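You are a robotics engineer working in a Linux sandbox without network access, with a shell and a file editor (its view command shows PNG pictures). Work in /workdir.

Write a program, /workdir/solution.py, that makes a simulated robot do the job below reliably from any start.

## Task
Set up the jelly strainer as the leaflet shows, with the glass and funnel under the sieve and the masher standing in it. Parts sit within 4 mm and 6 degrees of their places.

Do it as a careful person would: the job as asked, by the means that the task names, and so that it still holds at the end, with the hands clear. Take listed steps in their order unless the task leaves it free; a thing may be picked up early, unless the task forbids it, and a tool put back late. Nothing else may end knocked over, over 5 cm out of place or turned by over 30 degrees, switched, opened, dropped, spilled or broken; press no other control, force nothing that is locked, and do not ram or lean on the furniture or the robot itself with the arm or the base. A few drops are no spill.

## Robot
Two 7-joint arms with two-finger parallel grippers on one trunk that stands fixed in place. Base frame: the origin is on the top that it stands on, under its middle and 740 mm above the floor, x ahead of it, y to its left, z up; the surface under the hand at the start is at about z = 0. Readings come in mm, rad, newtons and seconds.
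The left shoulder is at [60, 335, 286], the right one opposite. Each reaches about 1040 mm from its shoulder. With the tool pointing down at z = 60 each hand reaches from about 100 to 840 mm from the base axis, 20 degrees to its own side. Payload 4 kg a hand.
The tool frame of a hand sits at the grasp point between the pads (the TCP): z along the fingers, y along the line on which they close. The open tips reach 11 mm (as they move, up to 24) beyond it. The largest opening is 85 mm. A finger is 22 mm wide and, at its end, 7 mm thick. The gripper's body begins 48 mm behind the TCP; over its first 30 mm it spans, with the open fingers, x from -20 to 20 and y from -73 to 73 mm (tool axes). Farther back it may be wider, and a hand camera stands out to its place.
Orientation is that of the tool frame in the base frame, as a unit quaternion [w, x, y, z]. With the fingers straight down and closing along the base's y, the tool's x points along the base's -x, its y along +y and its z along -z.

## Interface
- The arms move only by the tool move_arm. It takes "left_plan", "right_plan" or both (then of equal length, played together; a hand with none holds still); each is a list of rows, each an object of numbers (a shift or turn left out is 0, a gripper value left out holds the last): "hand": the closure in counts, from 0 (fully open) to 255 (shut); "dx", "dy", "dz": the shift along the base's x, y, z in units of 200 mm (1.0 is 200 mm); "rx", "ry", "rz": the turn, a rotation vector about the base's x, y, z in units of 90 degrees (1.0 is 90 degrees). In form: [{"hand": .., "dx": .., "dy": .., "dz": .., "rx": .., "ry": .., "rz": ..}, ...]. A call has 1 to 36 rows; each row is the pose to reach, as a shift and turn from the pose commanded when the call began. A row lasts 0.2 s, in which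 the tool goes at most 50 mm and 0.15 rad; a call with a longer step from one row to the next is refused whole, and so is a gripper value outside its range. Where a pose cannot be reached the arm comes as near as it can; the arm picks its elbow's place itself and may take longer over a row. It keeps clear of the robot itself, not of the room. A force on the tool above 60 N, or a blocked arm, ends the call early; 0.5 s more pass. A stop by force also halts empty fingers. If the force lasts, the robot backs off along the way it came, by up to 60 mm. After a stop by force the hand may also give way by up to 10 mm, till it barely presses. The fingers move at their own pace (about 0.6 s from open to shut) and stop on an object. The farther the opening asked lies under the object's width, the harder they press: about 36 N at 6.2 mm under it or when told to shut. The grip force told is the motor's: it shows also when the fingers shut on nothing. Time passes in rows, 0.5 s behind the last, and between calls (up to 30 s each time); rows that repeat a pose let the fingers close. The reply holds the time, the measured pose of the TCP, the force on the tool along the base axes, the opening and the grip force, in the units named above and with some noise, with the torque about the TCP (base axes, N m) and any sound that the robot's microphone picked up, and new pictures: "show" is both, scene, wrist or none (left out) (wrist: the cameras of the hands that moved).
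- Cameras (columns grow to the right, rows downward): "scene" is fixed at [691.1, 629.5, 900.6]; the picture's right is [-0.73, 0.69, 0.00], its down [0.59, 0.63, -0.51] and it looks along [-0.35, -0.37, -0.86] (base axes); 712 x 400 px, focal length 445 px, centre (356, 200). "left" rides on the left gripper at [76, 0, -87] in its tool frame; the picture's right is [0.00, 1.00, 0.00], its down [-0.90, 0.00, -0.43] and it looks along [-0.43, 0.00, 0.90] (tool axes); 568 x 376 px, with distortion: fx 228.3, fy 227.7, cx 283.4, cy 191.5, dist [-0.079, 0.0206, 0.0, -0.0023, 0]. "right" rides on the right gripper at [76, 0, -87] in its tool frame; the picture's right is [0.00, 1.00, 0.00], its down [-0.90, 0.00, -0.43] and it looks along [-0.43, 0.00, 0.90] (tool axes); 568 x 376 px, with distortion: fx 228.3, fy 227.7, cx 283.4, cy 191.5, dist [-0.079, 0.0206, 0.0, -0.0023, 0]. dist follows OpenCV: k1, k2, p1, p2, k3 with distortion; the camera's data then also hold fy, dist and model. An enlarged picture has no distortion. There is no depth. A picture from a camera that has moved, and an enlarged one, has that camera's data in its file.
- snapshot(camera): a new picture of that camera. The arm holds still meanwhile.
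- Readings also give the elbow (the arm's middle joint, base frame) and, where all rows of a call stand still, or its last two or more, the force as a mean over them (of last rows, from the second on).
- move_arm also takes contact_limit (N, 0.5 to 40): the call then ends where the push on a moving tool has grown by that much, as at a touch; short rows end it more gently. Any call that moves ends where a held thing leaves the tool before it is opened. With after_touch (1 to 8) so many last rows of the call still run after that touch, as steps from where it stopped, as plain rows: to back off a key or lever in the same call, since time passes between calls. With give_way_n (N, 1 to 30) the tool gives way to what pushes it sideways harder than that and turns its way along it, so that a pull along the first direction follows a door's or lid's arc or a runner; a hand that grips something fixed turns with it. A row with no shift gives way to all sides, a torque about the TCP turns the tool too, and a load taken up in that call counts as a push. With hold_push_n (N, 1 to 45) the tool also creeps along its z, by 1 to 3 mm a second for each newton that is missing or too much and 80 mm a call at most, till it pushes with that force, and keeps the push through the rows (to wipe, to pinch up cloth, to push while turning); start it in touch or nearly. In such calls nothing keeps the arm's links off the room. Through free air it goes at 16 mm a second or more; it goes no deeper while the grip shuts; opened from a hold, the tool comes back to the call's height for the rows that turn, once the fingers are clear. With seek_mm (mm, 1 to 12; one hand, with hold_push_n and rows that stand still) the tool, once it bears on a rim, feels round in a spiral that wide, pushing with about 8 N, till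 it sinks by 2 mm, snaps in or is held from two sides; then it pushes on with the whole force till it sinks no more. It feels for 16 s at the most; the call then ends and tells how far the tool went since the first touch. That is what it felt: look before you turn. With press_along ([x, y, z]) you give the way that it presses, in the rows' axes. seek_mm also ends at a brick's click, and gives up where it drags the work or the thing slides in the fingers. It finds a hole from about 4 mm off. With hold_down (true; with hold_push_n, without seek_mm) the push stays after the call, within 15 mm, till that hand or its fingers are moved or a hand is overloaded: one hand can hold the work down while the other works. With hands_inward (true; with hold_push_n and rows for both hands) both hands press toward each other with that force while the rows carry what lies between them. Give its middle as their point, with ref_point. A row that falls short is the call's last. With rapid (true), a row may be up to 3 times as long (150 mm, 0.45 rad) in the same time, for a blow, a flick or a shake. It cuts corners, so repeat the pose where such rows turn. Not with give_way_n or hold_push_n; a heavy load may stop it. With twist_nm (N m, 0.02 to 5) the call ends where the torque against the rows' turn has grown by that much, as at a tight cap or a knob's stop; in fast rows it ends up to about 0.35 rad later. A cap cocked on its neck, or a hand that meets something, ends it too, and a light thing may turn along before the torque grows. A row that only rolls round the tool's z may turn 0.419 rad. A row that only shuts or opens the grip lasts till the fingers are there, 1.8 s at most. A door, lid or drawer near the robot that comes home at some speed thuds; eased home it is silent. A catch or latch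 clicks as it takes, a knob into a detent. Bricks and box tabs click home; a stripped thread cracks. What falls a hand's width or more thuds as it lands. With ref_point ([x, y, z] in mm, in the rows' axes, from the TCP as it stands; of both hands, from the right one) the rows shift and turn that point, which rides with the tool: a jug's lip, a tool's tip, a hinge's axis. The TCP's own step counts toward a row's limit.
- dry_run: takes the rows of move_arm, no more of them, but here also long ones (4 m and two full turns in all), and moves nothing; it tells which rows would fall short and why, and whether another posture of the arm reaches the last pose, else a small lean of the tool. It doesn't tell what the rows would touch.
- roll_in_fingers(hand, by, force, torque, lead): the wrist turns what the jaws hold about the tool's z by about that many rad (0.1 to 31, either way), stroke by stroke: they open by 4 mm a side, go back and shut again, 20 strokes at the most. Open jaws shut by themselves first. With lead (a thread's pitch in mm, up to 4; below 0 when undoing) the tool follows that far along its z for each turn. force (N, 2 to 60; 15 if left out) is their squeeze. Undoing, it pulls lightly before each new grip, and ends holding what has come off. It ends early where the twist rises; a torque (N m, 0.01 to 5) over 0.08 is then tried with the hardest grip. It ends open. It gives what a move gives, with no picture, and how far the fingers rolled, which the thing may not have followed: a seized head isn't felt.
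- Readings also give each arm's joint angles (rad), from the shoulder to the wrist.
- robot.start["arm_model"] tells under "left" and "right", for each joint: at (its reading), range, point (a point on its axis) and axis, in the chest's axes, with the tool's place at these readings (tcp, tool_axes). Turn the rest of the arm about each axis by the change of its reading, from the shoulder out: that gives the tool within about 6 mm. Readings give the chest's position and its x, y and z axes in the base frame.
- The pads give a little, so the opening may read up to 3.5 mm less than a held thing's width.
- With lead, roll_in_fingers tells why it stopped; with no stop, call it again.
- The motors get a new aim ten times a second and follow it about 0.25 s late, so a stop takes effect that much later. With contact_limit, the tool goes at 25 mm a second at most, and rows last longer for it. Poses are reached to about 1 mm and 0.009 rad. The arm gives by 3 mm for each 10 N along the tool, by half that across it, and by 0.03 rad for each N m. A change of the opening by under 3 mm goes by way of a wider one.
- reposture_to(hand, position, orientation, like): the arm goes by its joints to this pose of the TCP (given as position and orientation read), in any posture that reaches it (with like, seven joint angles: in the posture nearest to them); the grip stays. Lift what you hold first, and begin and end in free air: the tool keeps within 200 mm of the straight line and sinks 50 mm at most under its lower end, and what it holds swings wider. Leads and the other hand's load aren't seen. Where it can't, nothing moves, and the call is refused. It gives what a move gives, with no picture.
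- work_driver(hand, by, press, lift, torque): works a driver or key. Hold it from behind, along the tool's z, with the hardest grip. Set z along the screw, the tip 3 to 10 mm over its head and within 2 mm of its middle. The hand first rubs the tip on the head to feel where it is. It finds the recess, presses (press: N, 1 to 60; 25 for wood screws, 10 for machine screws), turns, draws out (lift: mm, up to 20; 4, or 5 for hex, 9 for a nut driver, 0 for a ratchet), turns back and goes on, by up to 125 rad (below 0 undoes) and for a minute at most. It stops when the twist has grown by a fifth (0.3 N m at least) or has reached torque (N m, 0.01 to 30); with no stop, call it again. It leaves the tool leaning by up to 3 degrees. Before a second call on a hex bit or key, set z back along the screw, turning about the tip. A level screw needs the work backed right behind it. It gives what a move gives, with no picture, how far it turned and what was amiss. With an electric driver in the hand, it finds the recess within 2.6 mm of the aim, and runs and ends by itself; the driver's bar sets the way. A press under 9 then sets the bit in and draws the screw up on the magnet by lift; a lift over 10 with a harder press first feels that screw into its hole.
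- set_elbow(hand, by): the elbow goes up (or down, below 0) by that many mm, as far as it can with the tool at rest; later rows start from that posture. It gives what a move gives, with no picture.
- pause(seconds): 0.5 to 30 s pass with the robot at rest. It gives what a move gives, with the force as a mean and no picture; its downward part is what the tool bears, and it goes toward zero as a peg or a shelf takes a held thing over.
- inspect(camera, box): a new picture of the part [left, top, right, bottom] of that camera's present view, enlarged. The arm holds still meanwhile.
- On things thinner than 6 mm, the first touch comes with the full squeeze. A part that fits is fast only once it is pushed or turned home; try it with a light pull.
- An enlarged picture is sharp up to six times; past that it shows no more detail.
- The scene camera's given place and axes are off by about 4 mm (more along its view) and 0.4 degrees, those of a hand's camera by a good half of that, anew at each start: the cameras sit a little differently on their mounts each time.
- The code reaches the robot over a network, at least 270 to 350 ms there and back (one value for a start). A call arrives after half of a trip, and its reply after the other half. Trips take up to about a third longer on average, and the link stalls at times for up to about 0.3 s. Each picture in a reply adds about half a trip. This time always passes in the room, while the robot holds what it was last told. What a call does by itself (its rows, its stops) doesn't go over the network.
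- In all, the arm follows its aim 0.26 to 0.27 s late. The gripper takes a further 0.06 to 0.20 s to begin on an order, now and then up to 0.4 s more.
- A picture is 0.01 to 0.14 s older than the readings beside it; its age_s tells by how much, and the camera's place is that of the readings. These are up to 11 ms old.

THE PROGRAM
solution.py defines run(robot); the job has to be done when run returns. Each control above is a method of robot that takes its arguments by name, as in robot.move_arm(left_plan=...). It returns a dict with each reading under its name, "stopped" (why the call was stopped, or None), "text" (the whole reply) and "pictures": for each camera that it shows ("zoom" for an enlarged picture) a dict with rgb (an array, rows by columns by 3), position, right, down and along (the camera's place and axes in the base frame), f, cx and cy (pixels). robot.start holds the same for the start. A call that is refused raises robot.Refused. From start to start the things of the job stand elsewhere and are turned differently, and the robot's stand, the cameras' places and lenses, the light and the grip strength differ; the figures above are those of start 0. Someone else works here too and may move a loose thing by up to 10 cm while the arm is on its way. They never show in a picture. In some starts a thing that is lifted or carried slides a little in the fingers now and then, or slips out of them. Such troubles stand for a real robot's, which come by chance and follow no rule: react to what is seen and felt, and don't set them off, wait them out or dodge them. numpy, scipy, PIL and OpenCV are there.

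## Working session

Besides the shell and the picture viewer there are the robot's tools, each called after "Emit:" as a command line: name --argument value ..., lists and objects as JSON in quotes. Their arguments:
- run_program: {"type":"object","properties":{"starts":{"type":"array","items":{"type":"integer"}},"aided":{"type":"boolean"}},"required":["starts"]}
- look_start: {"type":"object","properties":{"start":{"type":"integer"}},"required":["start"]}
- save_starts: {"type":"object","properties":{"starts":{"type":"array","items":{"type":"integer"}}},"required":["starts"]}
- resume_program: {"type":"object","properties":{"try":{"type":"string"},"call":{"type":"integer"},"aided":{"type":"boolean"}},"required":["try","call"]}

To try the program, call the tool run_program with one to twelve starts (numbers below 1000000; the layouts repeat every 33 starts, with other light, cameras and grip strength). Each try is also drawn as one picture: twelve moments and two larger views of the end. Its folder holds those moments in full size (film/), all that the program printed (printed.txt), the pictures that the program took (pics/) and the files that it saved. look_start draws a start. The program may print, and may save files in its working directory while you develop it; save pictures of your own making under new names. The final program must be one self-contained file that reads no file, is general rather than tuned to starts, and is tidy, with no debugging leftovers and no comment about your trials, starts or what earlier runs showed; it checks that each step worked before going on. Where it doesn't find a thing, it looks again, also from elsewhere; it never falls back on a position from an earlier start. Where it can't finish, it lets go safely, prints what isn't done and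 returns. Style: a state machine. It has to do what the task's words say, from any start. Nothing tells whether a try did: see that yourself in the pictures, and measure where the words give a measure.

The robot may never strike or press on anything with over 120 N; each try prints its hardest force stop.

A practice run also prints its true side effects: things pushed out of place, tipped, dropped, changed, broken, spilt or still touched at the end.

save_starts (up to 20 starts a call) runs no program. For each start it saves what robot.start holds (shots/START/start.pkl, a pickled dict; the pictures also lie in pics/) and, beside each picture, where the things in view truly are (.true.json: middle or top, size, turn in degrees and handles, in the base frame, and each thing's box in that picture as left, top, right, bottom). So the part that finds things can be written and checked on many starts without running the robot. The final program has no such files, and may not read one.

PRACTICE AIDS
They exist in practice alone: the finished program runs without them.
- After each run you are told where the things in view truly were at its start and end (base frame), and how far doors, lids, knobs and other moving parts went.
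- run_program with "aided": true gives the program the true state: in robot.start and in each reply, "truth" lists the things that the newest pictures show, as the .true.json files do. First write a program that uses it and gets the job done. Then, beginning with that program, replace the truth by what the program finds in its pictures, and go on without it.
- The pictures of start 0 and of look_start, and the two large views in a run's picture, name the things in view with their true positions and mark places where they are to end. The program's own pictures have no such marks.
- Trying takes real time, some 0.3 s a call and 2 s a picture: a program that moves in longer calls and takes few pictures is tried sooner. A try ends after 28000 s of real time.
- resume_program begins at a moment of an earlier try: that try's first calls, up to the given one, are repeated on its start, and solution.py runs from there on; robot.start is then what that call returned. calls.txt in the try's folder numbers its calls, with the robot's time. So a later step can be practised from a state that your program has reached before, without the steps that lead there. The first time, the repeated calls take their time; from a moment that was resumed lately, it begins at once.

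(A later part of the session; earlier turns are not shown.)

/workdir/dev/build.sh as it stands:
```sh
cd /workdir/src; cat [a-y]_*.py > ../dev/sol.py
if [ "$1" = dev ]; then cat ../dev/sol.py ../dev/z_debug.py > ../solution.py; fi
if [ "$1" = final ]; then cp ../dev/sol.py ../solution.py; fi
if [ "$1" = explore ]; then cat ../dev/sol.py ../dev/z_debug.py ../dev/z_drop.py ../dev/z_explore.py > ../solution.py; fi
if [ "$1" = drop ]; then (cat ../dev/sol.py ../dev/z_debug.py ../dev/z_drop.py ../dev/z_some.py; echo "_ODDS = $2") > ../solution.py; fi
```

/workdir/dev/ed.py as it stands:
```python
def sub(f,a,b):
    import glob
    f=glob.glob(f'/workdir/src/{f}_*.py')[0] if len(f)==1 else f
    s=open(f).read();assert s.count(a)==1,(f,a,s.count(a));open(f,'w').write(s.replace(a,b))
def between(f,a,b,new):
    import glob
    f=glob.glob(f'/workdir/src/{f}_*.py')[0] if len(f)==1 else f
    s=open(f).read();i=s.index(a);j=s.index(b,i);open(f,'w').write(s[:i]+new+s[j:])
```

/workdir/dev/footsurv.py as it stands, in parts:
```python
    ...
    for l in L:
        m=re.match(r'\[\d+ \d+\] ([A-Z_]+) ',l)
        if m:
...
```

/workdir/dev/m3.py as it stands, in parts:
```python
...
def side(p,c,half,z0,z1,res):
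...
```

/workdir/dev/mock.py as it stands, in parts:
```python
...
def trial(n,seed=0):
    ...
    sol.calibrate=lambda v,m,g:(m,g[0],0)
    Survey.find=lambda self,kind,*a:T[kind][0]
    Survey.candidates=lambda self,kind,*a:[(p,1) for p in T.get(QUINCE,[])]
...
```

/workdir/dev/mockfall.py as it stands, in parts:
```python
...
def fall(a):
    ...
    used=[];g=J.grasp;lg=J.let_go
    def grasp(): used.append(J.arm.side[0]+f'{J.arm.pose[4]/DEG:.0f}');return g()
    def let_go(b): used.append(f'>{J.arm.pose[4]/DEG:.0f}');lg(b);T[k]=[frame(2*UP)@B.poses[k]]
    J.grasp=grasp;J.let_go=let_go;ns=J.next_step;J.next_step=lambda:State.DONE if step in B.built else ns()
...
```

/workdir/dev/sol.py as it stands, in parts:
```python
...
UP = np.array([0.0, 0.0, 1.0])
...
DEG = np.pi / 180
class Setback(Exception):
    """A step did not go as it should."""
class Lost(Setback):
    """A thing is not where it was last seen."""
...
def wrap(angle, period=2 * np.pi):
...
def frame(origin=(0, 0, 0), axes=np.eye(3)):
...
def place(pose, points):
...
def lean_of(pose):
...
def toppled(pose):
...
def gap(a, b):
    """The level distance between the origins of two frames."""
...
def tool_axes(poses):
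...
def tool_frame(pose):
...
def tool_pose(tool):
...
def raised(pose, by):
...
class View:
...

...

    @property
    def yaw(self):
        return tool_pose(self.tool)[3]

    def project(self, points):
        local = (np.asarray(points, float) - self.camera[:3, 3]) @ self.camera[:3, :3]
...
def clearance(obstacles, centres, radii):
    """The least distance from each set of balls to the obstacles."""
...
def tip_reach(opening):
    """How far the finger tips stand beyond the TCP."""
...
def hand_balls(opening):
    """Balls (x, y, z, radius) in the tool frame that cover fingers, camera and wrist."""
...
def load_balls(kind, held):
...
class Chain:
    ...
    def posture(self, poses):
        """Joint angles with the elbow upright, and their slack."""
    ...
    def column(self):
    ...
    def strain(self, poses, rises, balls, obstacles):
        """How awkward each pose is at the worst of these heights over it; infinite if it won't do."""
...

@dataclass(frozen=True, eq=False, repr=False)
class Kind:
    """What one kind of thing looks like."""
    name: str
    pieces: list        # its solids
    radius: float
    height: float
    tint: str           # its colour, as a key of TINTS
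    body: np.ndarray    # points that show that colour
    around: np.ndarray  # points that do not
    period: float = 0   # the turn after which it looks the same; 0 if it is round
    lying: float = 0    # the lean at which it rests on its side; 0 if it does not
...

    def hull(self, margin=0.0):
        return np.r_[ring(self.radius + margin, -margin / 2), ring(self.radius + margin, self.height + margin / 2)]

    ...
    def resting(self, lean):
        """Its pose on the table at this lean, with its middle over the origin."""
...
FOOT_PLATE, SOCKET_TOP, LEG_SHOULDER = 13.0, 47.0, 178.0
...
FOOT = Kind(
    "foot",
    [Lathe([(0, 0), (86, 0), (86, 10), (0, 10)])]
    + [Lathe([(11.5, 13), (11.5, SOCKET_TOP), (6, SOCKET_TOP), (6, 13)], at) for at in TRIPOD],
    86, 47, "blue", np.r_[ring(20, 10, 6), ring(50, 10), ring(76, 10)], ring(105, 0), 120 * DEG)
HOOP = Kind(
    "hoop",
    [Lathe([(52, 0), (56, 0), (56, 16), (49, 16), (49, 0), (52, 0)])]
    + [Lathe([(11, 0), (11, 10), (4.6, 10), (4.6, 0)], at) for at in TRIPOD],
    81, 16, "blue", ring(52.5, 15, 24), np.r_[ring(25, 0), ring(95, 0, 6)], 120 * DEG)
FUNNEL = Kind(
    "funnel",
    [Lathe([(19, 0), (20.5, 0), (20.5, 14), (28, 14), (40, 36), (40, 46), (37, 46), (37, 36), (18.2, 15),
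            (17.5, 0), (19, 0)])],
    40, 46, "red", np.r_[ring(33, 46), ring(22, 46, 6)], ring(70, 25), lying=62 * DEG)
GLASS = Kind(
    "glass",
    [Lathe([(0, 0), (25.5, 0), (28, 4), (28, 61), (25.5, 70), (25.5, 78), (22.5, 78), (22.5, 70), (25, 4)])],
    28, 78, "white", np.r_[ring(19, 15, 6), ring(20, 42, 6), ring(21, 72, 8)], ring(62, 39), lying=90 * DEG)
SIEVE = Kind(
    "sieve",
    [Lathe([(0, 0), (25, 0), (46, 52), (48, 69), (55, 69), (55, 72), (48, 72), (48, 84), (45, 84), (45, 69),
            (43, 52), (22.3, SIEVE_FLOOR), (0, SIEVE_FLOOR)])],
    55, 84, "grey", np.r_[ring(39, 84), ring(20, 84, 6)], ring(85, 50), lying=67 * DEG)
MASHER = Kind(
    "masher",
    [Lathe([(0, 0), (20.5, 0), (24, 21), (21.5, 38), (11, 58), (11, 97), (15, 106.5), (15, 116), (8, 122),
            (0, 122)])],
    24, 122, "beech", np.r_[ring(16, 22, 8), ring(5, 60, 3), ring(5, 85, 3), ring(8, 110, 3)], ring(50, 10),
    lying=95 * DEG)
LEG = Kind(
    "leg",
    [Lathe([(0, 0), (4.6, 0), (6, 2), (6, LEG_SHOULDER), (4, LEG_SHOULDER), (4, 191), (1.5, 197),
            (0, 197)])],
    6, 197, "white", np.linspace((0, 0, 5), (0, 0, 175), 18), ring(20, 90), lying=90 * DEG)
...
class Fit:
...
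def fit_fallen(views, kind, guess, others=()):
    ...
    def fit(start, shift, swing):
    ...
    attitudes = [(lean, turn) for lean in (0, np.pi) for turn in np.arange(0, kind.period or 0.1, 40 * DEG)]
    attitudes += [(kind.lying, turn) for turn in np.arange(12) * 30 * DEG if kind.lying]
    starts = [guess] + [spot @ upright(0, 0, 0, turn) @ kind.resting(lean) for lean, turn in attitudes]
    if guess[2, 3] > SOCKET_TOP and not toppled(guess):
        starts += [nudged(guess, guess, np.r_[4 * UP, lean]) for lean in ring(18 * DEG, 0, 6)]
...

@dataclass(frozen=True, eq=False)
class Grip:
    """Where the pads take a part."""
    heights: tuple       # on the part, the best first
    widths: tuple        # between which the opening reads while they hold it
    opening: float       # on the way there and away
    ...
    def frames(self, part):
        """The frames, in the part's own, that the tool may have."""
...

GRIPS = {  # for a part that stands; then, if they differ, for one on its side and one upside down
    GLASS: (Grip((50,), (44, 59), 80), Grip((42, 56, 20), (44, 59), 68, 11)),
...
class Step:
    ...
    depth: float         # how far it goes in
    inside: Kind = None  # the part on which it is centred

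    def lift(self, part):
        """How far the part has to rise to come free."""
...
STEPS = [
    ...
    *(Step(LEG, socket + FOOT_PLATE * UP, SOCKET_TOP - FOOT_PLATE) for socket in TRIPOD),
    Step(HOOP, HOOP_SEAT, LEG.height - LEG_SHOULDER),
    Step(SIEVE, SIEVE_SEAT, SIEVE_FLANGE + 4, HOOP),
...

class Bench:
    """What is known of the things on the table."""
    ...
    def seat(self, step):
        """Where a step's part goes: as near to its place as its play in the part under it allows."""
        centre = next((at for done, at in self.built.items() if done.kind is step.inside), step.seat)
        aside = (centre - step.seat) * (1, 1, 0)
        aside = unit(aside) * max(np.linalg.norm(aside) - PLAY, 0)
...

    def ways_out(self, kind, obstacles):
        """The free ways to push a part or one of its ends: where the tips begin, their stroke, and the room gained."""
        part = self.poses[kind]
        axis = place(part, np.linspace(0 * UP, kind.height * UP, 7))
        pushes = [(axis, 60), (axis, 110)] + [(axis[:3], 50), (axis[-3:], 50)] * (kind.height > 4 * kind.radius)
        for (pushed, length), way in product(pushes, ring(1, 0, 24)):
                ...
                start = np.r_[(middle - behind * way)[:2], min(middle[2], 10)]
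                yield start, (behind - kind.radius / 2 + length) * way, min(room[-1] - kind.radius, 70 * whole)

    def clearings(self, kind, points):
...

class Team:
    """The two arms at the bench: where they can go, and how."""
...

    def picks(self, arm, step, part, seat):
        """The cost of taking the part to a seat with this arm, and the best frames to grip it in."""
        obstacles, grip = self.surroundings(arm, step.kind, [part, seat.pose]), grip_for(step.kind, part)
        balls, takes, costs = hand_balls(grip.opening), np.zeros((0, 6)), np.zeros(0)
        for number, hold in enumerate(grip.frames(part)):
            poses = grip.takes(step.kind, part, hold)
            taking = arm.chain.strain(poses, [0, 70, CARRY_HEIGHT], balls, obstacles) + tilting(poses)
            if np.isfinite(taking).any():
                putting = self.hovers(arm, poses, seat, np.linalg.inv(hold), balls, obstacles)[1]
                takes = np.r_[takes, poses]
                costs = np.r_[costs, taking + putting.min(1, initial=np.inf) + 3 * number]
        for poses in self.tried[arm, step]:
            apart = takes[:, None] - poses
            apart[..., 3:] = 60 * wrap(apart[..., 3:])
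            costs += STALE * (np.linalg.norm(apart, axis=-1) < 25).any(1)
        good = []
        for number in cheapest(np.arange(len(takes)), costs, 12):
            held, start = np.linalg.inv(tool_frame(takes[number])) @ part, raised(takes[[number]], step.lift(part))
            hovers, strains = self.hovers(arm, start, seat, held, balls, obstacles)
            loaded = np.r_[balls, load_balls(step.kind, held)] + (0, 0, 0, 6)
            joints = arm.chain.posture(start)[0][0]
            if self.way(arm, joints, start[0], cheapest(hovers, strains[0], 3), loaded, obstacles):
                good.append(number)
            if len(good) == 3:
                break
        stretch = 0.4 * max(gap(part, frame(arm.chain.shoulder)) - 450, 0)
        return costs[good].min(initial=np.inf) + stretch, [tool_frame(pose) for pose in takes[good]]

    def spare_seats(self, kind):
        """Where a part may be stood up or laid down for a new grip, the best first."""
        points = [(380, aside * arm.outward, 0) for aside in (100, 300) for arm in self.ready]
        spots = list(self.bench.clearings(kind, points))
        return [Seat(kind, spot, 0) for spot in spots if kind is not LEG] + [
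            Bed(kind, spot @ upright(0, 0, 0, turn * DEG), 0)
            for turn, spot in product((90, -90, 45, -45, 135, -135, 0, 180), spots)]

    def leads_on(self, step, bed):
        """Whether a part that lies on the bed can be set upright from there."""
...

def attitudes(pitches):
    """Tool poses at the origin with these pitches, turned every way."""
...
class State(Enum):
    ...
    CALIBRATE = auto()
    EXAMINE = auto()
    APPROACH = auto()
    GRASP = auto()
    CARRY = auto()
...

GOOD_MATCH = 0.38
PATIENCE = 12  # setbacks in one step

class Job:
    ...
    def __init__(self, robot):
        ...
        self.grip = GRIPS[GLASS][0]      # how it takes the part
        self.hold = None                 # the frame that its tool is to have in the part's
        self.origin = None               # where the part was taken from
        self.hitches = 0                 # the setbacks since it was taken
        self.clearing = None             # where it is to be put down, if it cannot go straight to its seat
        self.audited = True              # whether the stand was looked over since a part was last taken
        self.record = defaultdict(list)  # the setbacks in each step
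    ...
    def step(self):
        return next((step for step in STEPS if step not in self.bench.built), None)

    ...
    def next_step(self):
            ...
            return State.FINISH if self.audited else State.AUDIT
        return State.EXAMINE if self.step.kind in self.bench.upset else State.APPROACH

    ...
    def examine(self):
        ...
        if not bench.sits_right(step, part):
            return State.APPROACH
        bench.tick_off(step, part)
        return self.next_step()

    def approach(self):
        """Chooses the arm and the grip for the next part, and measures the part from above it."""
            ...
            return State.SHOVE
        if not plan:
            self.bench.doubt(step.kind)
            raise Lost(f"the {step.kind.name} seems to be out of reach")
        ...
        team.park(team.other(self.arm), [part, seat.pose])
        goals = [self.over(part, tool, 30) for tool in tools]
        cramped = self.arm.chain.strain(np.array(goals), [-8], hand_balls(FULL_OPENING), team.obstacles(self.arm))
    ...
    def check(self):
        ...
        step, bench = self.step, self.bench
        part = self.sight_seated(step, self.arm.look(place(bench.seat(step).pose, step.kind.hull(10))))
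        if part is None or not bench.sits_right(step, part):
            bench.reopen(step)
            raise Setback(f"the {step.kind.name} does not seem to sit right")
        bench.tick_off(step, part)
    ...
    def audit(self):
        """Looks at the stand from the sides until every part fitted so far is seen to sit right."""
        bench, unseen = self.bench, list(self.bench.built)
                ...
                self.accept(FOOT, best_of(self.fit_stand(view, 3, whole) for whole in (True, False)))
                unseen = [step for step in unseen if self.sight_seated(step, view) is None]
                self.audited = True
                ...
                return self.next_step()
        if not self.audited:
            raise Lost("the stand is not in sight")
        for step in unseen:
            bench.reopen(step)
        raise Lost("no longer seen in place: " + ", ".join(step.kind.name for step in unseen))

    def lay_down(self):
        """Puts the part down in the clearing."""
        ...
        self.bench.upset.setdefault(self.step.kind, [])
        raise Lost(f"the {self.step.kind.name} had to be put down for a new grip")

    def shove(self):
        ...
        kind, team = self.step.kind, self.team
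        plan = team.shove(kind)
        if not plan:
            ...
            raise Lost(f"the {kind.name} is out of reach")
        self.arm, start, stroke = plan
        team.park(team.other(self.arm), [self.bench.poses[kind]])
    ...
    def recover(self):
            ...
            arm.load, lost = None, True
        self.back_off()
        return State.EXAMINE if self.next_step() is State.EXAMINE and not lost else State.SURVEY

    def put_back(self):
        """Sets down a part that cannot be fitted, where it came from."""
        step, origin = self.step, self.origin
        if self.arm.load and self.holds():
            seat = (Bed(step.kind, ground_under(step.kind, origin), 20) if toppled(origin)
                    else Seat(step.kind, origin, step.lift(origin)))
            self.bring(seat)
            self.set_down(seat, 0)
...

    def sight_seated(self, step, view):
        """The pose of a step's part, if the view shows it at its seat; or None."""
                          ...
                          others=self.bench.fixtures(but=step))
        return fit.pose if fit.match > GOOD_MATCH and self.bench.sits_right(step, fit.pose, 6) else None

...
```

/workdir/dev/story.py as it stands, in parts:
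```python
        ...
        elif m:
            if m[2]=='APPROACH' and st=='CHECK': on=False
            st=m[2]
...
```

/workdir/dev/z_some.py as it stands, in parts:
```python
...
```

View /workdir/v/a.png

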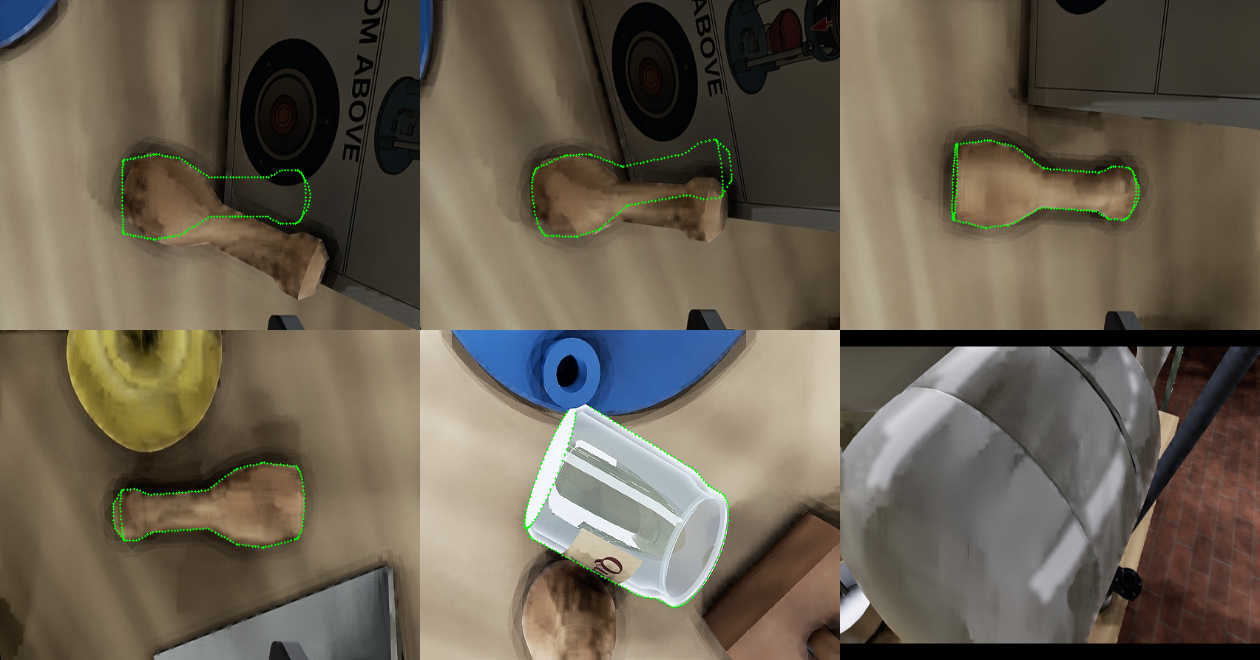

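```bash
cd /workdir/dev; export OMP_NUM_THREADS=1; python - <<'E'
import glob,re,collections,numpy as np
M=collections.defaultdict(list)
for f in glob.glob('/workdir/runs/0[2-4]*/log.txt'):
    st=''
    for l in open(f):
        m=re.match(r'\[\d+ \d+\] ([A-Z_]+) ',l)
        if m: st=m[1]
        m=re.search(r'fit \d+ (\S+) m([\d.]+)',l)
        if m and st=='CHECK':M[m[1]].append(float(m[2]))
for k,v in M.items():print(k,len(v),sorted(v)[:8],np.median(v))
from ed import *
sub('e','''    attitudes += [(kind.lying, turn) for turn in np.arange(12) * 30 * DEG if kind.lying]
''','''    attitudes += [(kind.lying, turn) for turn in np.arange(12) * 30 * DEG if kind.lying]
    attitudes += [(50 * DEG, turn) for turn in np.arange(9) * 40 * DEG if kind.slender]
''')
sub('d','''    def hull(self, margin=0.0):''','''    @property
    def slender(self):
        return self.height > 4 * self.radius

    def hull(self, margin=0.0):''')
sub('g','* (kind.height > 4 * kind.radius)','* kind.slender')
# grips by lean
sub('g','''    """Where the pads take a part."""
''','''    """Where the pads take a part."""
    leans: tuple         # of the part, in degrees, between which it is used
''')
between('g','GRIPS = {','@dataclass(frozen=True, eq=False)\nclass Step','''STANDING, LYING, INVERTED, FALLEN = (0, 25), (25, 150), (150, 180), (25, 180)
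GRIPS = {  # the best first
    GLASS: [Grip(STANDING, (50,), (44, 59), 80), Grip(FALLEN, (42, 56, 20), (44, 59), 68, 11)],
    FUNNEL: [Grip(STANDING, (41,), (72, 83), 85, -10), Grip(LYING, (41,), (72, 83), 85),
             Grip(INVERTED, (-3,), (33, 58), 64, 11)],
    LEG: [Grip(STANDING, (160,), (6, 15), 36), Grip(FALLEN, (105, 135, 165, 60), (6, 15), 24, 15)],
    HOOP: [Grip((0, 180), (9.5,), (3, 12), 28, 17, 52.5)],
    SIEVE: [Grip((0, 150), (79.5,), (2, 10), 22, 19, 46.5), Grip(INVERTED, (8,), (48, 68), 80, 8)],
    MASHER: [Grip(STANDING, (108,), (18, 33), 55), Grip(FALLEN, (78, 66, 92, 108), (18, 33), 42, 10),
             Grip(LYING, (24,), (40, 51), 60, 10)],
}


''')
between('h','    def picks(','    def spare_seats(','''    def picks(self, arm, step, part, seat):
        """The best plan to take the part to a seat with this arm, or None."""
        obstacles = self.surroundings(arm, step.kind, [part, seat.pose])
        plans = (self.picks_by(grip, arm, step, part, seat, obstacles)
                 for grip in GRIPS[step.kind] if grip.leans[0] <= lean_of(part) / DEG <= grip.leans[1])
        return next((plan for plan in plans if plan.tools), None)

    def picks_by(self, grip, arm, step, part, seat, obstacles):
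        balls, takes, costs = hand_balls(grip.opening), np.zeros((0, 6)), np.zeros(0)
        for number, hold in enumerate(grip.frames(part)):
            poses = grip.takes(step.kind, part, hold)
            taking = arm.chain.strain(poses, [0, 70, CARRY_HEIGHT], balls, obstacles) + tilting(poses)
            if np.isfinite(taking).any():
                putting = self.hovers(arm, poses, seat, np.linalg.inv(hold), balls, obstacles)[1]
                takes = np.r_[takes, poses]
                costs = np.r_[costs, taking + putting.min(1, initial=np.inf) + 3 * number]
        for poses in self.tried[arm, step]:
            apart = takes[:, None] - poses
            apart[..., 3:] = 60 * wrap(apart[..., 3:])
            costs += STALE * (np.linalg.norm(apart, axis=-1) < 25).any(1)
        good = []
        for number in cheapest(np.arange(len(takes)), costs, 12):
            held, start = np.linalg.inv(tool_frame(takes[number])) @ part, raised(takes[[number]], step.lift(part))
            hovers, strains = self.hovers(arm, start, seat, held, balls, obstacles)
            loaded = np.r_[balls, load_balls(step.kind, held)] + (0, 0, 0, 6)
            joints = arm.chain.posture(start)[0][0]
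            if self.way(arm, joints, start[0], cheapest(hovers, strains[0], 3), loaded, obstacles):
                good.append(number)
            if len(good) == 3:
                break
        cost = costs[good].min(initial=np.inf) + 0.4 * max(gap(part, frame(arm.chain.shoulder)) - 450, 0)
        return Plan(arm, grip, [tool_frame(pose) for pose in takes[good]], seat, cost)

''')
between('h','    def leads_on(','def attitudes(','''    def can_take(self, step, part, seat):
        return any(self.picks(arm, step, part, seat) for arm in self.ready)

    def wedged(self, step, part):
        """Whether the part cannot even be lifted and put back."""
        return not self.can_take(step, part, own_seat(step.kind, part, 0))

    def leads_on(self, step, bed):
        """Whether a part that lies on the bed can be set upright from there."""
        seat = self.bench.seat(step) if step.kind is LEG else Seat(step.kind, bed.pose, 0)
        return self.can_take(step, bed.pose @ step.kind.resting(step.kind.lying), seat)

    def assign(self, step, part, favourite, due):
        """The best plan to take a part to its seat, if it is due, or else to a spare one; or None."""
        seats, makeshift = [self.bench.seat(step)] * due, None
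        for seat in seats + (self.spare_seats(step.kind) if toppled(part) or not due else []):
            plans = filter(None, (self.picks(arm, step, part, seat) for arm in self.ready))
            plan = min(plans, key=lambda one: one.cost + 40 * (one.arm is not favourite), default=None)
            if plan and plan.cost < 2 * STALE and (not isinstance(seat, Bed) or self.leads_on(step, seat)):
                return plan
            makeshift = makeshift or plan
        return makeshift

    def shove(self, step):
        """The arm, the first pose and the stroke of shut fingers that best push a part free; or None."""
        kind, part, balls, options = step.kind, self.bench.poses[step.kind], hand_balls(0), []
        hands = attitudes(np.array([0, 20, -20, 36, -36, 50, -50]) * DEG)
        hands[:, :3] = -tip_reach(0) * tool_axes(hands)[:, :, 2] + 9 * abs(np.sin(hands[:, 4, None])) * UP
        for arm in self.ready:
            obstacles = self.surroundings(arm, kind, [part])
            for start, stroke, shift, room in self.bench.ways_out(kind, obstacles + arm.chain.column()):
                poses = hands + np.r_[start, 0, 0, 0]
                costs = arm.chain.strain(poses, [0, 40, CARRY_HEIGHT], balls, obstacles + self.bench.solids(kind))
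                poses, costs = poses[costs < np.inf], costs[costs < np.inf]
                costs += tilting(poses) - 12 * room + np.max(
                    [arm.chain.strain(poses + share * np.r_[stroke, 0, 0, 0], [0, CARRY_HEIGHT], balls, obstacles)
                     for share in (0.3, 0.65, 1)], axis=0)
                options += [(costs.min(), shift, (arm, pose, stroke)) for pose in cheapest(poses, costs, 1)]
        options.sort(key=lambda option: option[0])
        freeing = (push for _, shift, push in options[:12] if not self.wedged(step, frame(shift) @ part))
        return next(freeing, options[0][2]) if options else None


''')
sub('h','''class Team:''','''@dataclass
class Plan:
    """How a part is to be taken somewhere."""
    arm: Arm
    grip: Grip
    tools: list  # the frames in which the tool may take it, the best first
    seat: Seat
    cost: float


class Team:''')
sub('g','''        """The free ways to push a part or one of its ends: where the tips begin, their stroke, and the room gained."""''','''        """The free ways to push a part or one end of it.

        Each is where the finger tips begin, their stroke, the part's shift, and its room after that.
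        """''')
sub('g','''                yield start, (behind - kind.radius / 2 + length) * way, min(room[-1] - kind.radius, 70 * whole)
''','''                stroke = (behind - kind.radius / 2 + length) * way
                yield start, stroke, length * way, min(room[-1] - kind.radius, 70 * whole)
''')
sub('g','''    def ways_out(''','''    def loose_near(self, step, points, within):
        """The other steps whose parts lie loose so near to the points, the nearest first."""
        apart = {other: clearance(self.solids(other.kind), points, 0) for other in STEPS
                 if other not in self.built and other.kind in self.poses and other.kind is not step.kind}
        return sorted((other for other in apart if apart[other] < within), key=apart.get)

    def ways_out(''')
sub('g','''class Bench:''','''def own_seat(kind, part, depth):
    """The place in which a part stands or lies."""
    return Bed(kind, ground_under(kind, part), depth) if toppled(part) else Seat(kind, part, depth)


class Bench:''')
sub('g','''    inside: Kind = None  # the part on which it is centred''','''    bearer: Kind = None  # the kind of part on which it rests and is centred''')
sub('g','Step(HOOP, HOOP_SEAT, LEG.height - LEG_SHOULDER),','Step(HOOP, HOOP_SEAT, LEG.height - LEG_SHOULDER, LEG),')
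sub('g','''        centre = next((at for done, at in self.built.items() if done.kind is step.inside), step.seat)
''','''        centre = np.mean([at for done, at in self.built.items() if done.kind is step.bearer] or [step.seat], axis=0)
''')
# job
sub('i','''        self.audited = True              # whether''','''        self.errands = []                # the step, if any, whose part is in the way and is to be put aside
        self.audited = True              # whether''')
sub('i','return next((step for step in STEPS if step not in self.bench.built), None)','return next((step for step in self.errands + STEPS if step not in self.bench.built), None)')
sub('i','''    EXAMINE = auto()
''','''    EXAMINE = auto()
    CHOOSE = auto()
''')
sub('i','in self.bench.upset else State.APPROACH','in self.bench.upset else State.CHOOSE')
sub('i','''part):
            return State.APPROACH''','''part):
            return State.CHOOSE''')
sub('i','''        self.hold = None                 # the frame that its tool is to have in the part's
''','''        self.plan = None                 # the ways that it has to do so
        self.hold = None                 # the frame that its tool is to have in the part's
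''')
between('i','    def approach(','        goals = [self.over(','''    def choose(self):
        """Chooses the arm and the grip for the next part, or what has to make room for it."""
        bench, step, due = self.bench, self.step, not self.errands
        part = bench.next_part(step.kind)
        self.plan = self.team.assign(step, part, self.arm, due)
        if due:
            in_the_way = bench.loose_near(step, place(bench.poses[FOOT], np.linspace(0 * UP, HOOP_SEAT, 9)), 70)
            in_the_way += [] if self.plan else bench.loose_near(step, place(part, step.kind.skin), 45)
            self.errands = [other for other in in_the_way if len(self.record[other]) < 3][:1]
            if self.errands:
                return self.next_step()
        if self.plan:
            return State.APPROACH
        if step.kind in bench.upset and self.team.wedged(step, part):
            return State.SHOVE
        bench.doubt(step.kind)
        raise Lost(f"the {step.kind.name} seems to be out of reach")

    def approach(self):
        """Brings the hand over the part, and measures it from there."""
        step, team, part = self.step, self.team, self.bench.poses[self.step.kind]
        tools, seat = self.plan.tools, self.plan.seat
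        self.arm, self.grip, self.clearing = self.plan.arm, self.plan.grip, None if seat.depth else seat
        team.tried[self.arm, step].append([tool_pose(tool) for tool in tools])
        team.park(team.other(self.arm), [part, seat.pose])
''')
sub('i','''            raise Setback(f"the {step.kind.name} does not seem to sit right")''','''            raise Lost(f"the {step.kind.name} does not seem to sit right")''')
sub('i','''        if not self.audited:
            raise Lost("the stand is not in sight")
        for step in unseen:''','''        if not self.audited:
            raise Lost("the stand is not in sight")
        bearers = {step.bearer for step in bench.built if step not in unseen}
        unseen = [step for step in unseen if step.kind not in bearers]
        if not unseen:
            return self.next_step()
        for step in unseen:''')
sub('i','''until every part fitted so far is seen to sit right."""''','''until each part fitted so far, or what it bears, is seen to sit right."""''')
sub('i','''had to be put down for a new grip")''','''had to be put down for now")''')
sub('i','plan = team.shove(kind)','push = team.shove(self.step)')
sub('i','''        if not plan:
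            self.bench.doubt(kind)''','''        if not push:
            self.bench.doubt(kind)''')
sub('i','start, stroke = plan','start, stroke = push')
sub('i','''        self.back_off()
        return State.EXAMINE if''','''        self.back_off()
        self.errands = []
        return State.EXAMINE if''')
sub('i','''        step, origin = self.step, self.origin
        if self.arm.load and self.holds():
            seat = (Bed(step.kind, ground_under(step.kind, origin), 20) if toppled(origin)
                    else Seat(step.kind, origin, step.lift(origin)))
''','''        if self.arm.load and self.holds():
            seat = own_seat(self.arm.load, self.origin, self.step.lift(self.origin))
''')
sub('/workdir/dev/story.py',"m[2]=='APPROACH' and st=='CHECK'","m[2] in('APPROACH','CHOOSE') and st=='CHECK'")
sub('/workdir/dev/mockfall.py',"for a new grip","for now")
sub('/workdir/dev/mockfall.py',"lg(b);T[k]=[frame(2*UP)@B.poses[k]]","lg(b);T[J.step.kind]=[frame(2*UP)@B.poses[J.step.kind]]")
sub('/workdir/dev/mockfall.py',"used.append(J.arm.side[0]+","used.append(J.step.kind.name*(J.step is not step)+J.arm.side[0]+")
sub('/workdir/dev/mock.py',"Survey.find=lambda self,kind,*a:T[kind][0]","Survey.find=lambda self,kind,*a:T[KINDS[kind.name]][0]")
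E
sh build.sh; awk 'length>120' sol.py; python mock.py 0 3 17 21; python mockfall.py "[(9,7,0,42,9),(11,0,0,45,11),(13,7,0,45,13)]"
```

```text
glass 76 [0.52, 0.52, 0.52, 0.55, 0.55, 0.55, 0.55, 0.55] 0.69
funnel 77 [0.68, 0.71, 0.74, 0.74, 0.74, 0.74, 0.75, 0.75] 0.81
leg 216 [0.76, 0.78, 0.78, 0.78, 0.78, 0.79, 0.8, 0.8] 0.88
hoop 68 [0.35, 0.4, 0.69, 0.7, 0.72, 0.72, 0.72, 0.72] 0.77
sieve 65 [0.63, 0.65, 0.67, 0.67, 0.68, 0.68, 0.68, 0.68] 0.73
masher 65 [0.71, 0.71, 0.72, 0.72, 0.73, 0.73, 0.73, 0.73] 0.77
3/0 r-12 r-12 r r12 r12 r r r t283 e3 cpu13 sl0.08 
17/0 l l l l l r l l t348 e7 cpu18 sl0.14 
21/0 l r l l l-12 l r r t351 e6 cpu22 sl0.07 
9 masher7 OK [329.  10.] 105 l-5 >4 r-38 >56 r0 >0 cpu16 
11 glass0 OK [252. 273.] 84 masherl0 >0 l-1 >0 l34 >-56 cpu29 lay_down: the masher had to be put down for now; 
13 masher7 OK [ 409. -248.] -59 r-21 >-22 r22 >22 r-12 >-12 r-39 >56 l-12 >-12 cpu32 
```

```bash
cd /workdir/dev; export OMP_NUM_THREADS=1; python - <<'E'
from ed import *
sub('i','''GOOD_MATCH = 0.38
PATIENCE = 12  # setbacks in one step''','''GOOD_MATCH, SURE_MATCH = 0.38, 0.46  # shares of an outline that lie on edges
PATIENCE = 12                        # setbacks in one step''')
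sub('i','step.kind.hull(10))))\n        if part is None','step.kind.hull(10))), SURE_MATCH)\n        if part is None')
sub('i','self.sight_seated(step, view) is None','self.sight_seated(step, view, GOOD_MATCH) is None')
sub('i','def sight_seated(self, step, view):','def sight_seated(self, step, view, bar):')
sub('i','return fit.pose if fit.match > GOOD_MATCH and','return fit.pose if fit.match > bar and')
E
grep -n "SURVEY" ../runs/045_start11/log.txt | head -2; python mkresume.py 45 11 0;  awk 'length>120' sol.py
```

```text
1:[0 0] SURVEY glass cpu 1
61:[50 120] SURVEY glass cpu 13
```

Emit:
resume_program --try "045_start11" --call 50 --aided true

```text
start 11: the program ran to its end; ended at 482 s after 134 calls; force stops 0; side effects: none; picture: runs/046_start11/film.png
truly, at the start (base frame, mm): strainer foot middle [212.0, 165.0, 24.0], turned -83.0 degrees; strainer leg middle [378.0, 419.0, 107.0], turned -114.0 degrees; strainer leg middle [358.0, 374.0, 107.0], turned -114.0 degrees; strainer leg middle [337.0, 328.0, 107.0], turned -114.0 degrees; jelly glass middle [239.0, 356.0, 39.0], turned -93.0 degrees; jam funnel middle [106.0, 454.0, 23.0], turned 116.0 degrees; sieve hoop middle [146.0, -102.0, 8.0], turned 168.0 degrees; cone sieve middle [372.0, -77.0, 42.0], turned -168.0 degrees; wooden masher middle [370.0, 213.0, 61.0], turned 32.0 degrees; leaflet middle [598.0, 204.0, 133.0], turned -96.0 degrees; stewing pan middle [530.0, 655.0, 46.0], turned 75.0 degrees; leg block middle [358.0, 374.0, 19.0], turned -114.0 degrees; windfall quince middle [553.0, -276.0, 42.0], turned -90.0 degrees
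truly, at the end (base frame, mm): strainer foot middle [212.0, 165.0, 24.0], turned -83.0 degrees; strainer leg middle [378.0, 419.0, 107.0], turned -114.0 degrees; strainer leg middle [358.0, 374.0, 107.0], turned -114.0 degrees; strainer leg middle [337.0, 328.0, 107.0], turned -114.0 degrees; jelly glass middle [212.0, 165.0, 52.0], turned 45.0 degrees; jam funnel middle [106.0, 454.0, 23.0], turned 116.0 degrees; sieve hoop middle [146.0, -102.0, 8.0], turned 168.0 degrees; cone sieve middle [372.0, -77.0, 42.0], turned -168.0 degrees; wooden masher middle [380.0, 85.0, 61.0], turned 34.0 degrees; leg block middle [358.0, 374.0, 19.0], turned -114.0 degrees; leaflet middle [598.0, 204.0, 133.0], turned -96.0 degrees
lay_down: the masher had to be put down for now
lay_down: the glass had to be put down for now
```

```bash
cd /workdir/dev; export OMP_NUM_THREADS=1; timeout 575 python mock.py 0 | awk '{ if (NF>13) print; else n++ } END {print n, "clean"}'
```

```text
36 clean
```

```bash
cd /workdir/dev; sh build.sh drop "[.3,.3,.2,.2,.2,.5,.5,.5]"; echo "_S['late'] = .6" >> ../solution.py
```

```text
(no output)
```

Emit:
run_program --starts '[17,18,20,23,24,25]' --aided true

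```text
start 17: the program ran to its end; ended at 901 s after 355 calls; force stops 0; side effects: none; picture: runs/047_start17/film.png
truly, at the start (base frame, mm): strainer foot middle [395.0, 272.0, 24.0], turned -136.0 degrees; strainer leg middle [638.0, 428.0, 107.0], turned -125.0 degrees; strainer leg middle [609.0, 387.0, 107.0], turned -125.0 degrees; strainer leg middle [580.0, 346.0, 107.0], turned -125.0 degrees; jelly glass middle [524.0, 199.0, 39.0], turned -159.0 degrees; jam funnel middle [405.0, 489.0, 23.0], turned 99.0 degrees; sieve hoop middle [139.0, 131.0, 8.0], turned -110.0 degrees; cone sieve middle [254.0, -20.0, 42.0], turned 59.0 degrees; wooden masher middle [402.0, 30.0, 61.0], turned 154.0 degrees; leaflet middle [620.0, -24.0, 133.0], turned -148.0 degrees; leg block middle [609.0, 387.0, 19.0], turned -125.0 degrees; windfall quince middle [338.0, -303.0, 42.0], turned -135.0 degrees
truly, at the end (base frame, mm): strainer foot middle [395.0, 272.0, 24.0], turned -136.0 degrees; strainer leg middle [327.0, 254.0, 112.0], turned -125.0 degrees; strainer leg middle [414.0, 339.0, 112.0], turned -126.0 degrees; strainer leg middle [444.0, 221.0, 112.0], turned -126.0 degrees; jelly glass middle [395.0, 271.0, 52.0], turned 63.0 degrees; jam funnel middle [395.0, 272.0, 100.0], turned 100.0 degrees; sieve hoop middle [404.0, 262.0, 199.0], turned -136.0 degrees; cone sieve middle [395.0, 272.0, 180.0], turned 58.0 degrees; wooden masher middle [395.0, 272.0, 203.0], turned 18.0 degrees; windfall quince middle [338.0, -303.0, 42.0], turned -135.0 degrees; windfall quince middle [219.0, -305.0, 42.0], turned -35.0 degrees; windfall quince middle [295.0, -405.0, 37.0], turned -85.0 degrees
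carry: the held thing left the tool
lay_down: the glass had to be put down for now
carry: the held thing left the tool
shove: the masher had to be pushed to where it can be gripped
The strainer is set up.

start 18: the program ran to its end; ended at 880 s after 374 calls; force stops 0; side effects: none; picture: runs/047_start18/film.png
truly, at the start (base frame, mm): strainer foot middle [378.0, 287.0, 24.0], turned -134.0 degrees; strainer leg middle [638.0, 312.0, 107.0], turned -116.0 degrees; strainer leg middle [616.0, 267.0, 107.0], turned -116.0 degrees; strainer leg middle [594.0, 222.0, 107.0], turned -116.0 degrees; jelly glass middle [560.0, 599.0, 39.0], turned 148.0 degrees; jam funnel middle [442.0, 130.0, 23.0], turned -45.0 degrees; sieve hoop middle [176.0, 161.0, 8.0], turned -111.0 degrees; cone sieve middle [386.0, -116.0, 42.0], turned -129.0 degrees; wooden masher middle [327.0, 109.0, 61.0], turned 135.0 degrees; leaflet middle [705.0, 16.0, 133.0], turned -133.0 degrees; leg block middle [616.0, 267.0, 19.0], turned -116.0 degrees
truly, at the end (base frame, mm): strainer foot middle [378.0, 287.0, 24.0], turned -135.0 degrees; strainer leg middle [428.0, 238.0, 112.0], turned -116.0 degrees; strainer leg middle [311.0, 268.0, 112.0], turned -131.0 degrees; strainer leg middle [396.0, 355.0, 112.0], turned -116.0 degrees; jelly glass middle [377.0, 287.0, 52.0], turned 147.0 degrees; jam funnel middle [378.0, 287.0, 100.0], turned -27.0 degrees; sieve hoop middle [386.0, 278.0, 199.0], turned -135.0 degrees; cone sieve middle [378.0, 287.0, 180.0], turned -129.0 degrees; wooden masher middle [377.0, 286.0, 203.0], turned -147.0 degrees; windfall quince middle [338.0, -303.0, 42.0], turned -135.0 degrees; windfall quince middle [219.0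, -305.0, 42.0], turned -35.0 degrees; windfall quince middle [295.0, -405.0, 37.0], turned -85.0 degrees
approach: the funnel is not where it was
carry: the held thing left the tool
lay_down: the funnel had to be put down for now
carry: the held thing left the tool
The strainer is set up.

start 20: the program ran to its end; ended at 634 s after 290 calls; force stops 0; side effects: none; picture: runs/047_start20/film.png
truly, at the start (base frame, mm): strainer foot middle [216.0, 300.0, 24.0], turned -87.0 degrees; strainer leg middle [381.0, 594.0, 107.0], turned -121.0 degrees; strainer leg middle [355.0, 551.0, 107.0], turned -121.0 degrees; strainer leg middle [330.0, 508.0, 107.0], turned -121.0 degrees; jelly glass middle [409.0, 361.0, 39.0], turned 158.0 degrees; jam funnel middle [138.0, 509.0, 23.0], turned -163.0 degrees; sieve hoop middle [159.0, 69.0, 8.0], turned -163.0 degrees; cone sieve middle [384.0, 5.0, 42.0], turned -179.0 degrees; wooden masher middle [416.0, 194.0, 61.0], turned -90.0 degrees; leaflet middle [613.0, 235.0, 133.0], turned -88.0 degrees; leg block middle [356.0, 551.0, 19.0], turned -121.0 degrees; windfall quince middle [603.0, -126.0, 42.0], turned -90.0 degrees; windfall quince middle [521.0, -211.0, 42.0], turned 10.0 degrees; stewing pan middle [580.0, 805.0, 46.0], turned 75.0 degrees; windfall quince middle [645.0, -228.0, 37.0], turned -40.0 degrees
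truly, at the end (base frame, mm): strainer foot middle [216.0, 300.0, 24.0], turned -87.0 degrees; strainer leg middle [184.0, 238.0, 112.0], turned -121.0 degrees; strainer leg middle [178.0, 359.0, 112.0], turned -166.0 degrees; strainer leg middle [286.0, 304.0, 112.0], turned -151.0 degrees; jelly glass middle [216.0, 300.0, 52.0], turned -157.0 degrees; jam funnel middle [217.0, 300.0, 100.0], turned -178.0 degrees; sieve hoop middle [211.0, 289.0, 199.0], turned 153.0 degrees; cone sieve middle [216.0, 301.0, 180.0], turned 156.0 degrees; wooden masher middle [216.0, 300.0, 203.0], turned -21.0 degrees; windfall quince middle [521.0, -211.0, 42.0], turned 10.0 degrees
carry: the held thing left the tool
carry: the held thing left the tool
The strainer is set up.

start 23: the program ran to its end; ended at 1136 s after 423 calls; force stops 0; side effects: none; picture: runs/047_start23/film.png
truly, at the start (base frame, mm): strainer foot middle [233.0, -41.0, 24.0], turned -87.0 degrees; strainer leg middle [326.0, 199.0, 107.0], turned -56.0 degrees; strainer leg middle [354.0, 157.0, 107.0], turned -56.0 degrees; strainer leg middle [382.0, 116.0, 107.0], turned -56.0 degrees; jelly glass middle [437.0, -79.0, 39.0], turned -50.0 degrees; jam funnel middle [41.0, 221.0, 23.0], turned 176.0 degrees; sieve hoop middle [239.0, -227.0, 8.0], turned -95.0 degrees; cone sieve middle [199.0, -462.0, 42.0], turned 96.0 degrees; wooden masher middle [393.0, -378.0, 61.0], turned -61.0 degrees; windfall quince middle [521.0, -561.0, 42.0], turned 10.0 degrees; windfall quince middle [603.0, -476.0, 42.0], turned -90.0 degrees; leaflet middle [651.0, -18.0, 133.0], turned -76.0 degrees; windfall quince middle [645.0, -578.0, 37.0], turned -40.0 degrees; leg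 block middle [354.0, 157.0, 19.0], turned -56.0 degrees
truly, at the end (base frame, mm): strainer foot middle [232.0, -41.0, 24.0], turned -87.0 degrees; strainer leg middle [201.0, -104.0, 112.0], turned -57.0 degrees; strainer leg middle [194.0, 18.0, 112.0], turned 79.0 degrees; strainer leg middle [302.0, -37.0, 112.0], turned -26.0 degrees; jelly glass middle [233.0, -42.0, 52.0], turned -50.0 degrees; jam funnel middle [234.0, -42.0, 100.0], turned 144.0 degrees; sieve hoop middle [246.0, -40.0, 199.0], turned -87.0 degrees; cone sieve middle [231.0, -41.0, 180.0], turned 96.0 degrees; wooden masher middle [231.0, -39.0, 203.0], turned -61.0 degrees; leg block middle [354.0, 157.0, 19.0], turned -56.0 degrees
carry: the held thing left the tool
shove: the leg had to be pushed to where it can be gripped
shove: the leg had to be pushed to where it can be gripped
lay_down: the leg had to be put down for now
carry: the held thing left the tool
The strainer is set up.

start 24: the program ran to its end; ended at 795 s after 345 calls; force stops 0; side effects: none; picture: runs/047_start24/film.png
truly, at the start (base frame, mm): strainer foot middle [376.0, 2.0, 24.0], turned -85.0 degrees; strainer leg middle [263.0, 245.0, 107.0], turned -80.0 degrees; strainer leg middle [271.0, 196.0, 107.0], turned -80.0 degrees; strainer leg middle [280.0, 146.0, 107.0], turned -80.0 degrees; jelly glass middle [149.0, 70.0, 39.0], turned 119.0 degrees; jam funnel middle [34.0, 200.0, 23.0], turned 11.0 degrees; sieve hoop middle [133.0, -135.0, 8.0], turned 7.0 degrees; cone sieve middle [303.0, -324.0, 42.0], turned -45.0 degrees; wooden masher middle [367.0, -146.0, 61.0], turned -149.0 degrees; leaflet middle [623.0, -102.0, 133.0], turned -94.0 degrees; leg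 block middle [271.0, 196.0, 19.0], turned -80.0 degrees; windfall quince middle [603.0, -426.0, 42.0], turned -90.0 degrees; windfall quince middle [521.0, -511.0, 42.0], turned 10.0 degrees; stewing pan middle [580.0, 505.0, 46.0], turned 75.0 degrees
truly, at the end (base frame, mm): strainer foot middle [376.0, 2.0, 24.0], turned -85.0 degrees; strainer leg middle [346.0, -61.0, 112.0], turned -81.0 degrees; strainer leg middle [335.0, 59.0, 112.0], turned -81.0 degrees; strainer leg middle [445.0, 8.0, 112.0], turned -81.0 degrees; jelly glass middle [376.0, 3.0, 52.0], turned 120.0 degrees; jam funnel middle [375.0, 2.0, 100.0], turned 17.0 degrees; sieve hoop middle [368.0, 12.0, 199.0], turned 35.0 degrees; cone sieve middle [376.0, 2.0, 180.0], turned -45.0 degrees; wooden masher middle [376.0, 3.0, 203.0], turned -149.0 degrees; leg block middle [271.0, 196.0, 19.0], turned -80.0 degrees
approach: the glass is not where it was
carry: the held thing left the tool
lay_down: the funnel had to be put down for now
The strainer is set up.

start 25: the program ran to its end; ended at 1395 s after 559 calls; force stops 0; side effects: none; picture: runs/047_start25/film.png
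truly, at the start (base frame, mm): strainer foot middle [330.0, 306.0, 24.0], turned -136.0 degrees; strainer leg middle [647.0, 402.0, 107.0], turned -143.0 degrees; strainer leg middle [607.0, 372.0, 107.0], turned -143.0 degrees; strainer leg middle [568.0, 342.0, 107.0], turned -143.0 degrees; jelly glass middle [347.0, 493.0, 39.0], turned 150.0 degrees; jam funnel middle [454.0, 541.0, 23.0], turned 89.0 degrees; sieve hoop middle [261.0, 119.0, 8.0], turned 43.0 degrees; cone sieve middle [194.0, -74.0, 42.0], turned -63.0 degrees; wooden masher middle [179.0, 233.0, 61.0], turned -131.0 degrees; leaflet middle [597.0, -45.0, 133.0], turned -132.0 degrees; leg block middle [607.0, 372.0, 19.0], turned -143.0 degrees
truly, at the end (base frame, mm): strainer foot middle [330.0, 306.0, 24.0], turned -136.0 degrees; strainer leg middle [262.0, 289.0, 112.0], turned -143.0 degrees; strainer leg middle [349.0, 374.0, 112.0], turned -142.0 degrees; strainer leg middle [378.0, 256.0, 112.0], turned -142.0 degrees; jelly glass middle [330.0, 305.0, 52.0], turned 150.0 degrees; jam funnel middle [330.0, 305.0, 100.0], turned 89.0 degrees; sieve hoop middle [334.0, 319.0, 199.0], turned -16.0 degrees; cone sieve middle [330.0, 304.0, 180.0], turned 112.0 degrees; wooden masher middle [329.0, 305.0, 203.0], turned -74.0 degrees; windfall quince middle [338.0, -303.0, 42.0], turned -135.0 degrees; windfall quince middle [219.0, -305.0, 42.0], turned -35.0 degrees; windfall quince middle [295.0, -405.0, 37.0], turned -85.0 degrees
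approach: the funnel is not where it was
carry: the held thing left the tool
approach: the masher is not where it was
carry: the held thing left the tool
lay_down: the masher had to be put down for now
grasp: the masher is not where it was
grasp: the masher is not where it was
lay_down: the masher had to be put down for now
The strainer is set up.
```

```bash
cd /workdir/dev; python story.py 47 | sed -E 's/AUD[0-9]+f? m[.0-9]+ l[0-9\/]+ e[0-9?]+ d[0-9]+; //g; s/is not where it was/nw/g; s/(APP|GRA|CHE)[0-9]+ m.[5-9][0-9] l[0-9\/]+ e(1?[0-3]|14) d[0-3]; //g' | cut -c1-800
```

```text
== 047_start17
43 DROP glass 5 9  433,250,180 | EXA20 m.78 l92/92 e1 @578,223,28; LAY23 m.74 l90/90 e1 d1; <86 LAY: glass had to be put down for now> EXA24 m.77 l92/92 e0 @320,71,28; INS27 m.70 l0/0 e1 d1; 
263 DROP masher 9 12  410,225,395 | EXA74 m.83 l104/104 e1 @406,225,43; <298 SHO: masher had to be pushed to where it can be gripped> EXA84 m.76 l94/94 e1 @321,191,24; INS87 m.80 l0/0 e1 d1; 
== 047_start18
<59 APP: funnel nw> EXA27 m.73 l0/0 e1 @513,153,0; 
95 DROP funnel 2 8  513,154,160 | EXA33 m.74 l180/180 e1 @523,53,46; LAY36 m.75 l78/78 e2 d2; <143 LAY: funnel had to be put down for now> EXA40 m.85 l62/62 e1 @472,87,18; INS43 m.78 l0/1 e2 d1; 
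313 DROP masher 6 11  346,175,376 | EXA85 m.69 l94/95 e1 @381,152,25; INS88 m.82 l0/1 e1 d1; 
== 047_start20
170 DROP sieve 6 13  361,106,326 | EXA61 m.67 l66/66 e1 @330,139,23; INS64 m.76 l6/7 e1 d15; 
236 DROP masher 9 11  231,291,372 | EXA78 m.68 l0/0 e1 @216,302,142; INS81 m.73 l0/0 e0 d1; 
== 047_start23
116 DROP leg 4 9  267,81,290 | EXA40 m.92 l90/90 e2 @324,31,18; <157 SHO: leg had to be pushed to where it can be gripped> EXA46 m.80 l91/90 e2 @271,99,20; <194 SHO: leg had to be pushed to where it can be gripped> EXA52 m.79 l89/90 e1 @250,110,18; APP53 m.71 l89/90 e4 d3; LAY55 m.56 l92/92 e1 d1; <245 LAY: leg had to be put down for now> EXA61 m.90 l90/90 e1 @448,-257,6; INS64 m.77 l1/1 e1 d2; INS65f m.00 l0/0 e1 d0; 
339 DROP hoop 12 13  261,-84,266 | EXA84 m.79 l0/0 e14 @233,-41,191; INS87 m.78 l4/4 e1 d8; INS88f m.53 l0/0 e1 d1; 
== 047_start24
<40 APP: glass nw> EXA19 m.60 l0/0 e1 @106,7,-0; INS22 m.67 l0/1 e2 d3; 
104 DROP funnel 3 13  65,177,165 | EXA30 m.84 l62/62 e1 @68,186,18; LAY33 m.76 l62/63 e1 d1; <154 LAY: funnel had to be put down for now> EXA37 m.85 l62/62 e1 @454,234,18; INS40 m.80 l1/2 e1 d2; 
== 047_start25
<60 APP: funnel nw> EXA27 m.79 l0/0 e1 @447,478,-1; INS30 m.77 l0/0 e1 d0; 
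212 DROP sieve 11 14  267,232,376 | EXA66 m.65 l67/66 e1 @399,101,23; INS69 m.84 l2/2 e1 d3; INS70f m.00 l0/0 e2 d0; 
<273 APP: masher nw> EXA82 m.74 l95/95 e0 @148,238,25; 
315 DROP masher 5 17  165,142,181 | EXA97 m.81 l94/94 e1 @201,158,24; LAY100 m.73 l95/95 e1 d1; <375 LAY: masher had to be put down for now> EXA113 m.77 l94/94 e1 @248,-114,24; GRA115 m.37 l94/94 e3 d2; <418 GRA: masher nw> EXA116 m.82 l94/94 e1 @248,-114,23; GRA118 m.38 l94/94 e5 d3; <453 GRA: masher nw> EXA119 m.82 l94/94 e1 @248,-114,23; GRA121 m.40 l94/94 e3 d1; LAY122 m.75 l0/0 e1 d2; <502 LAY: masher had to be put down for now> EXA135 m.68 l0/0 e1 @322,48,-1; INS138 m.77 l0/1 e1 d1; INS139f m.57 l0/0 e2 d2; 
```

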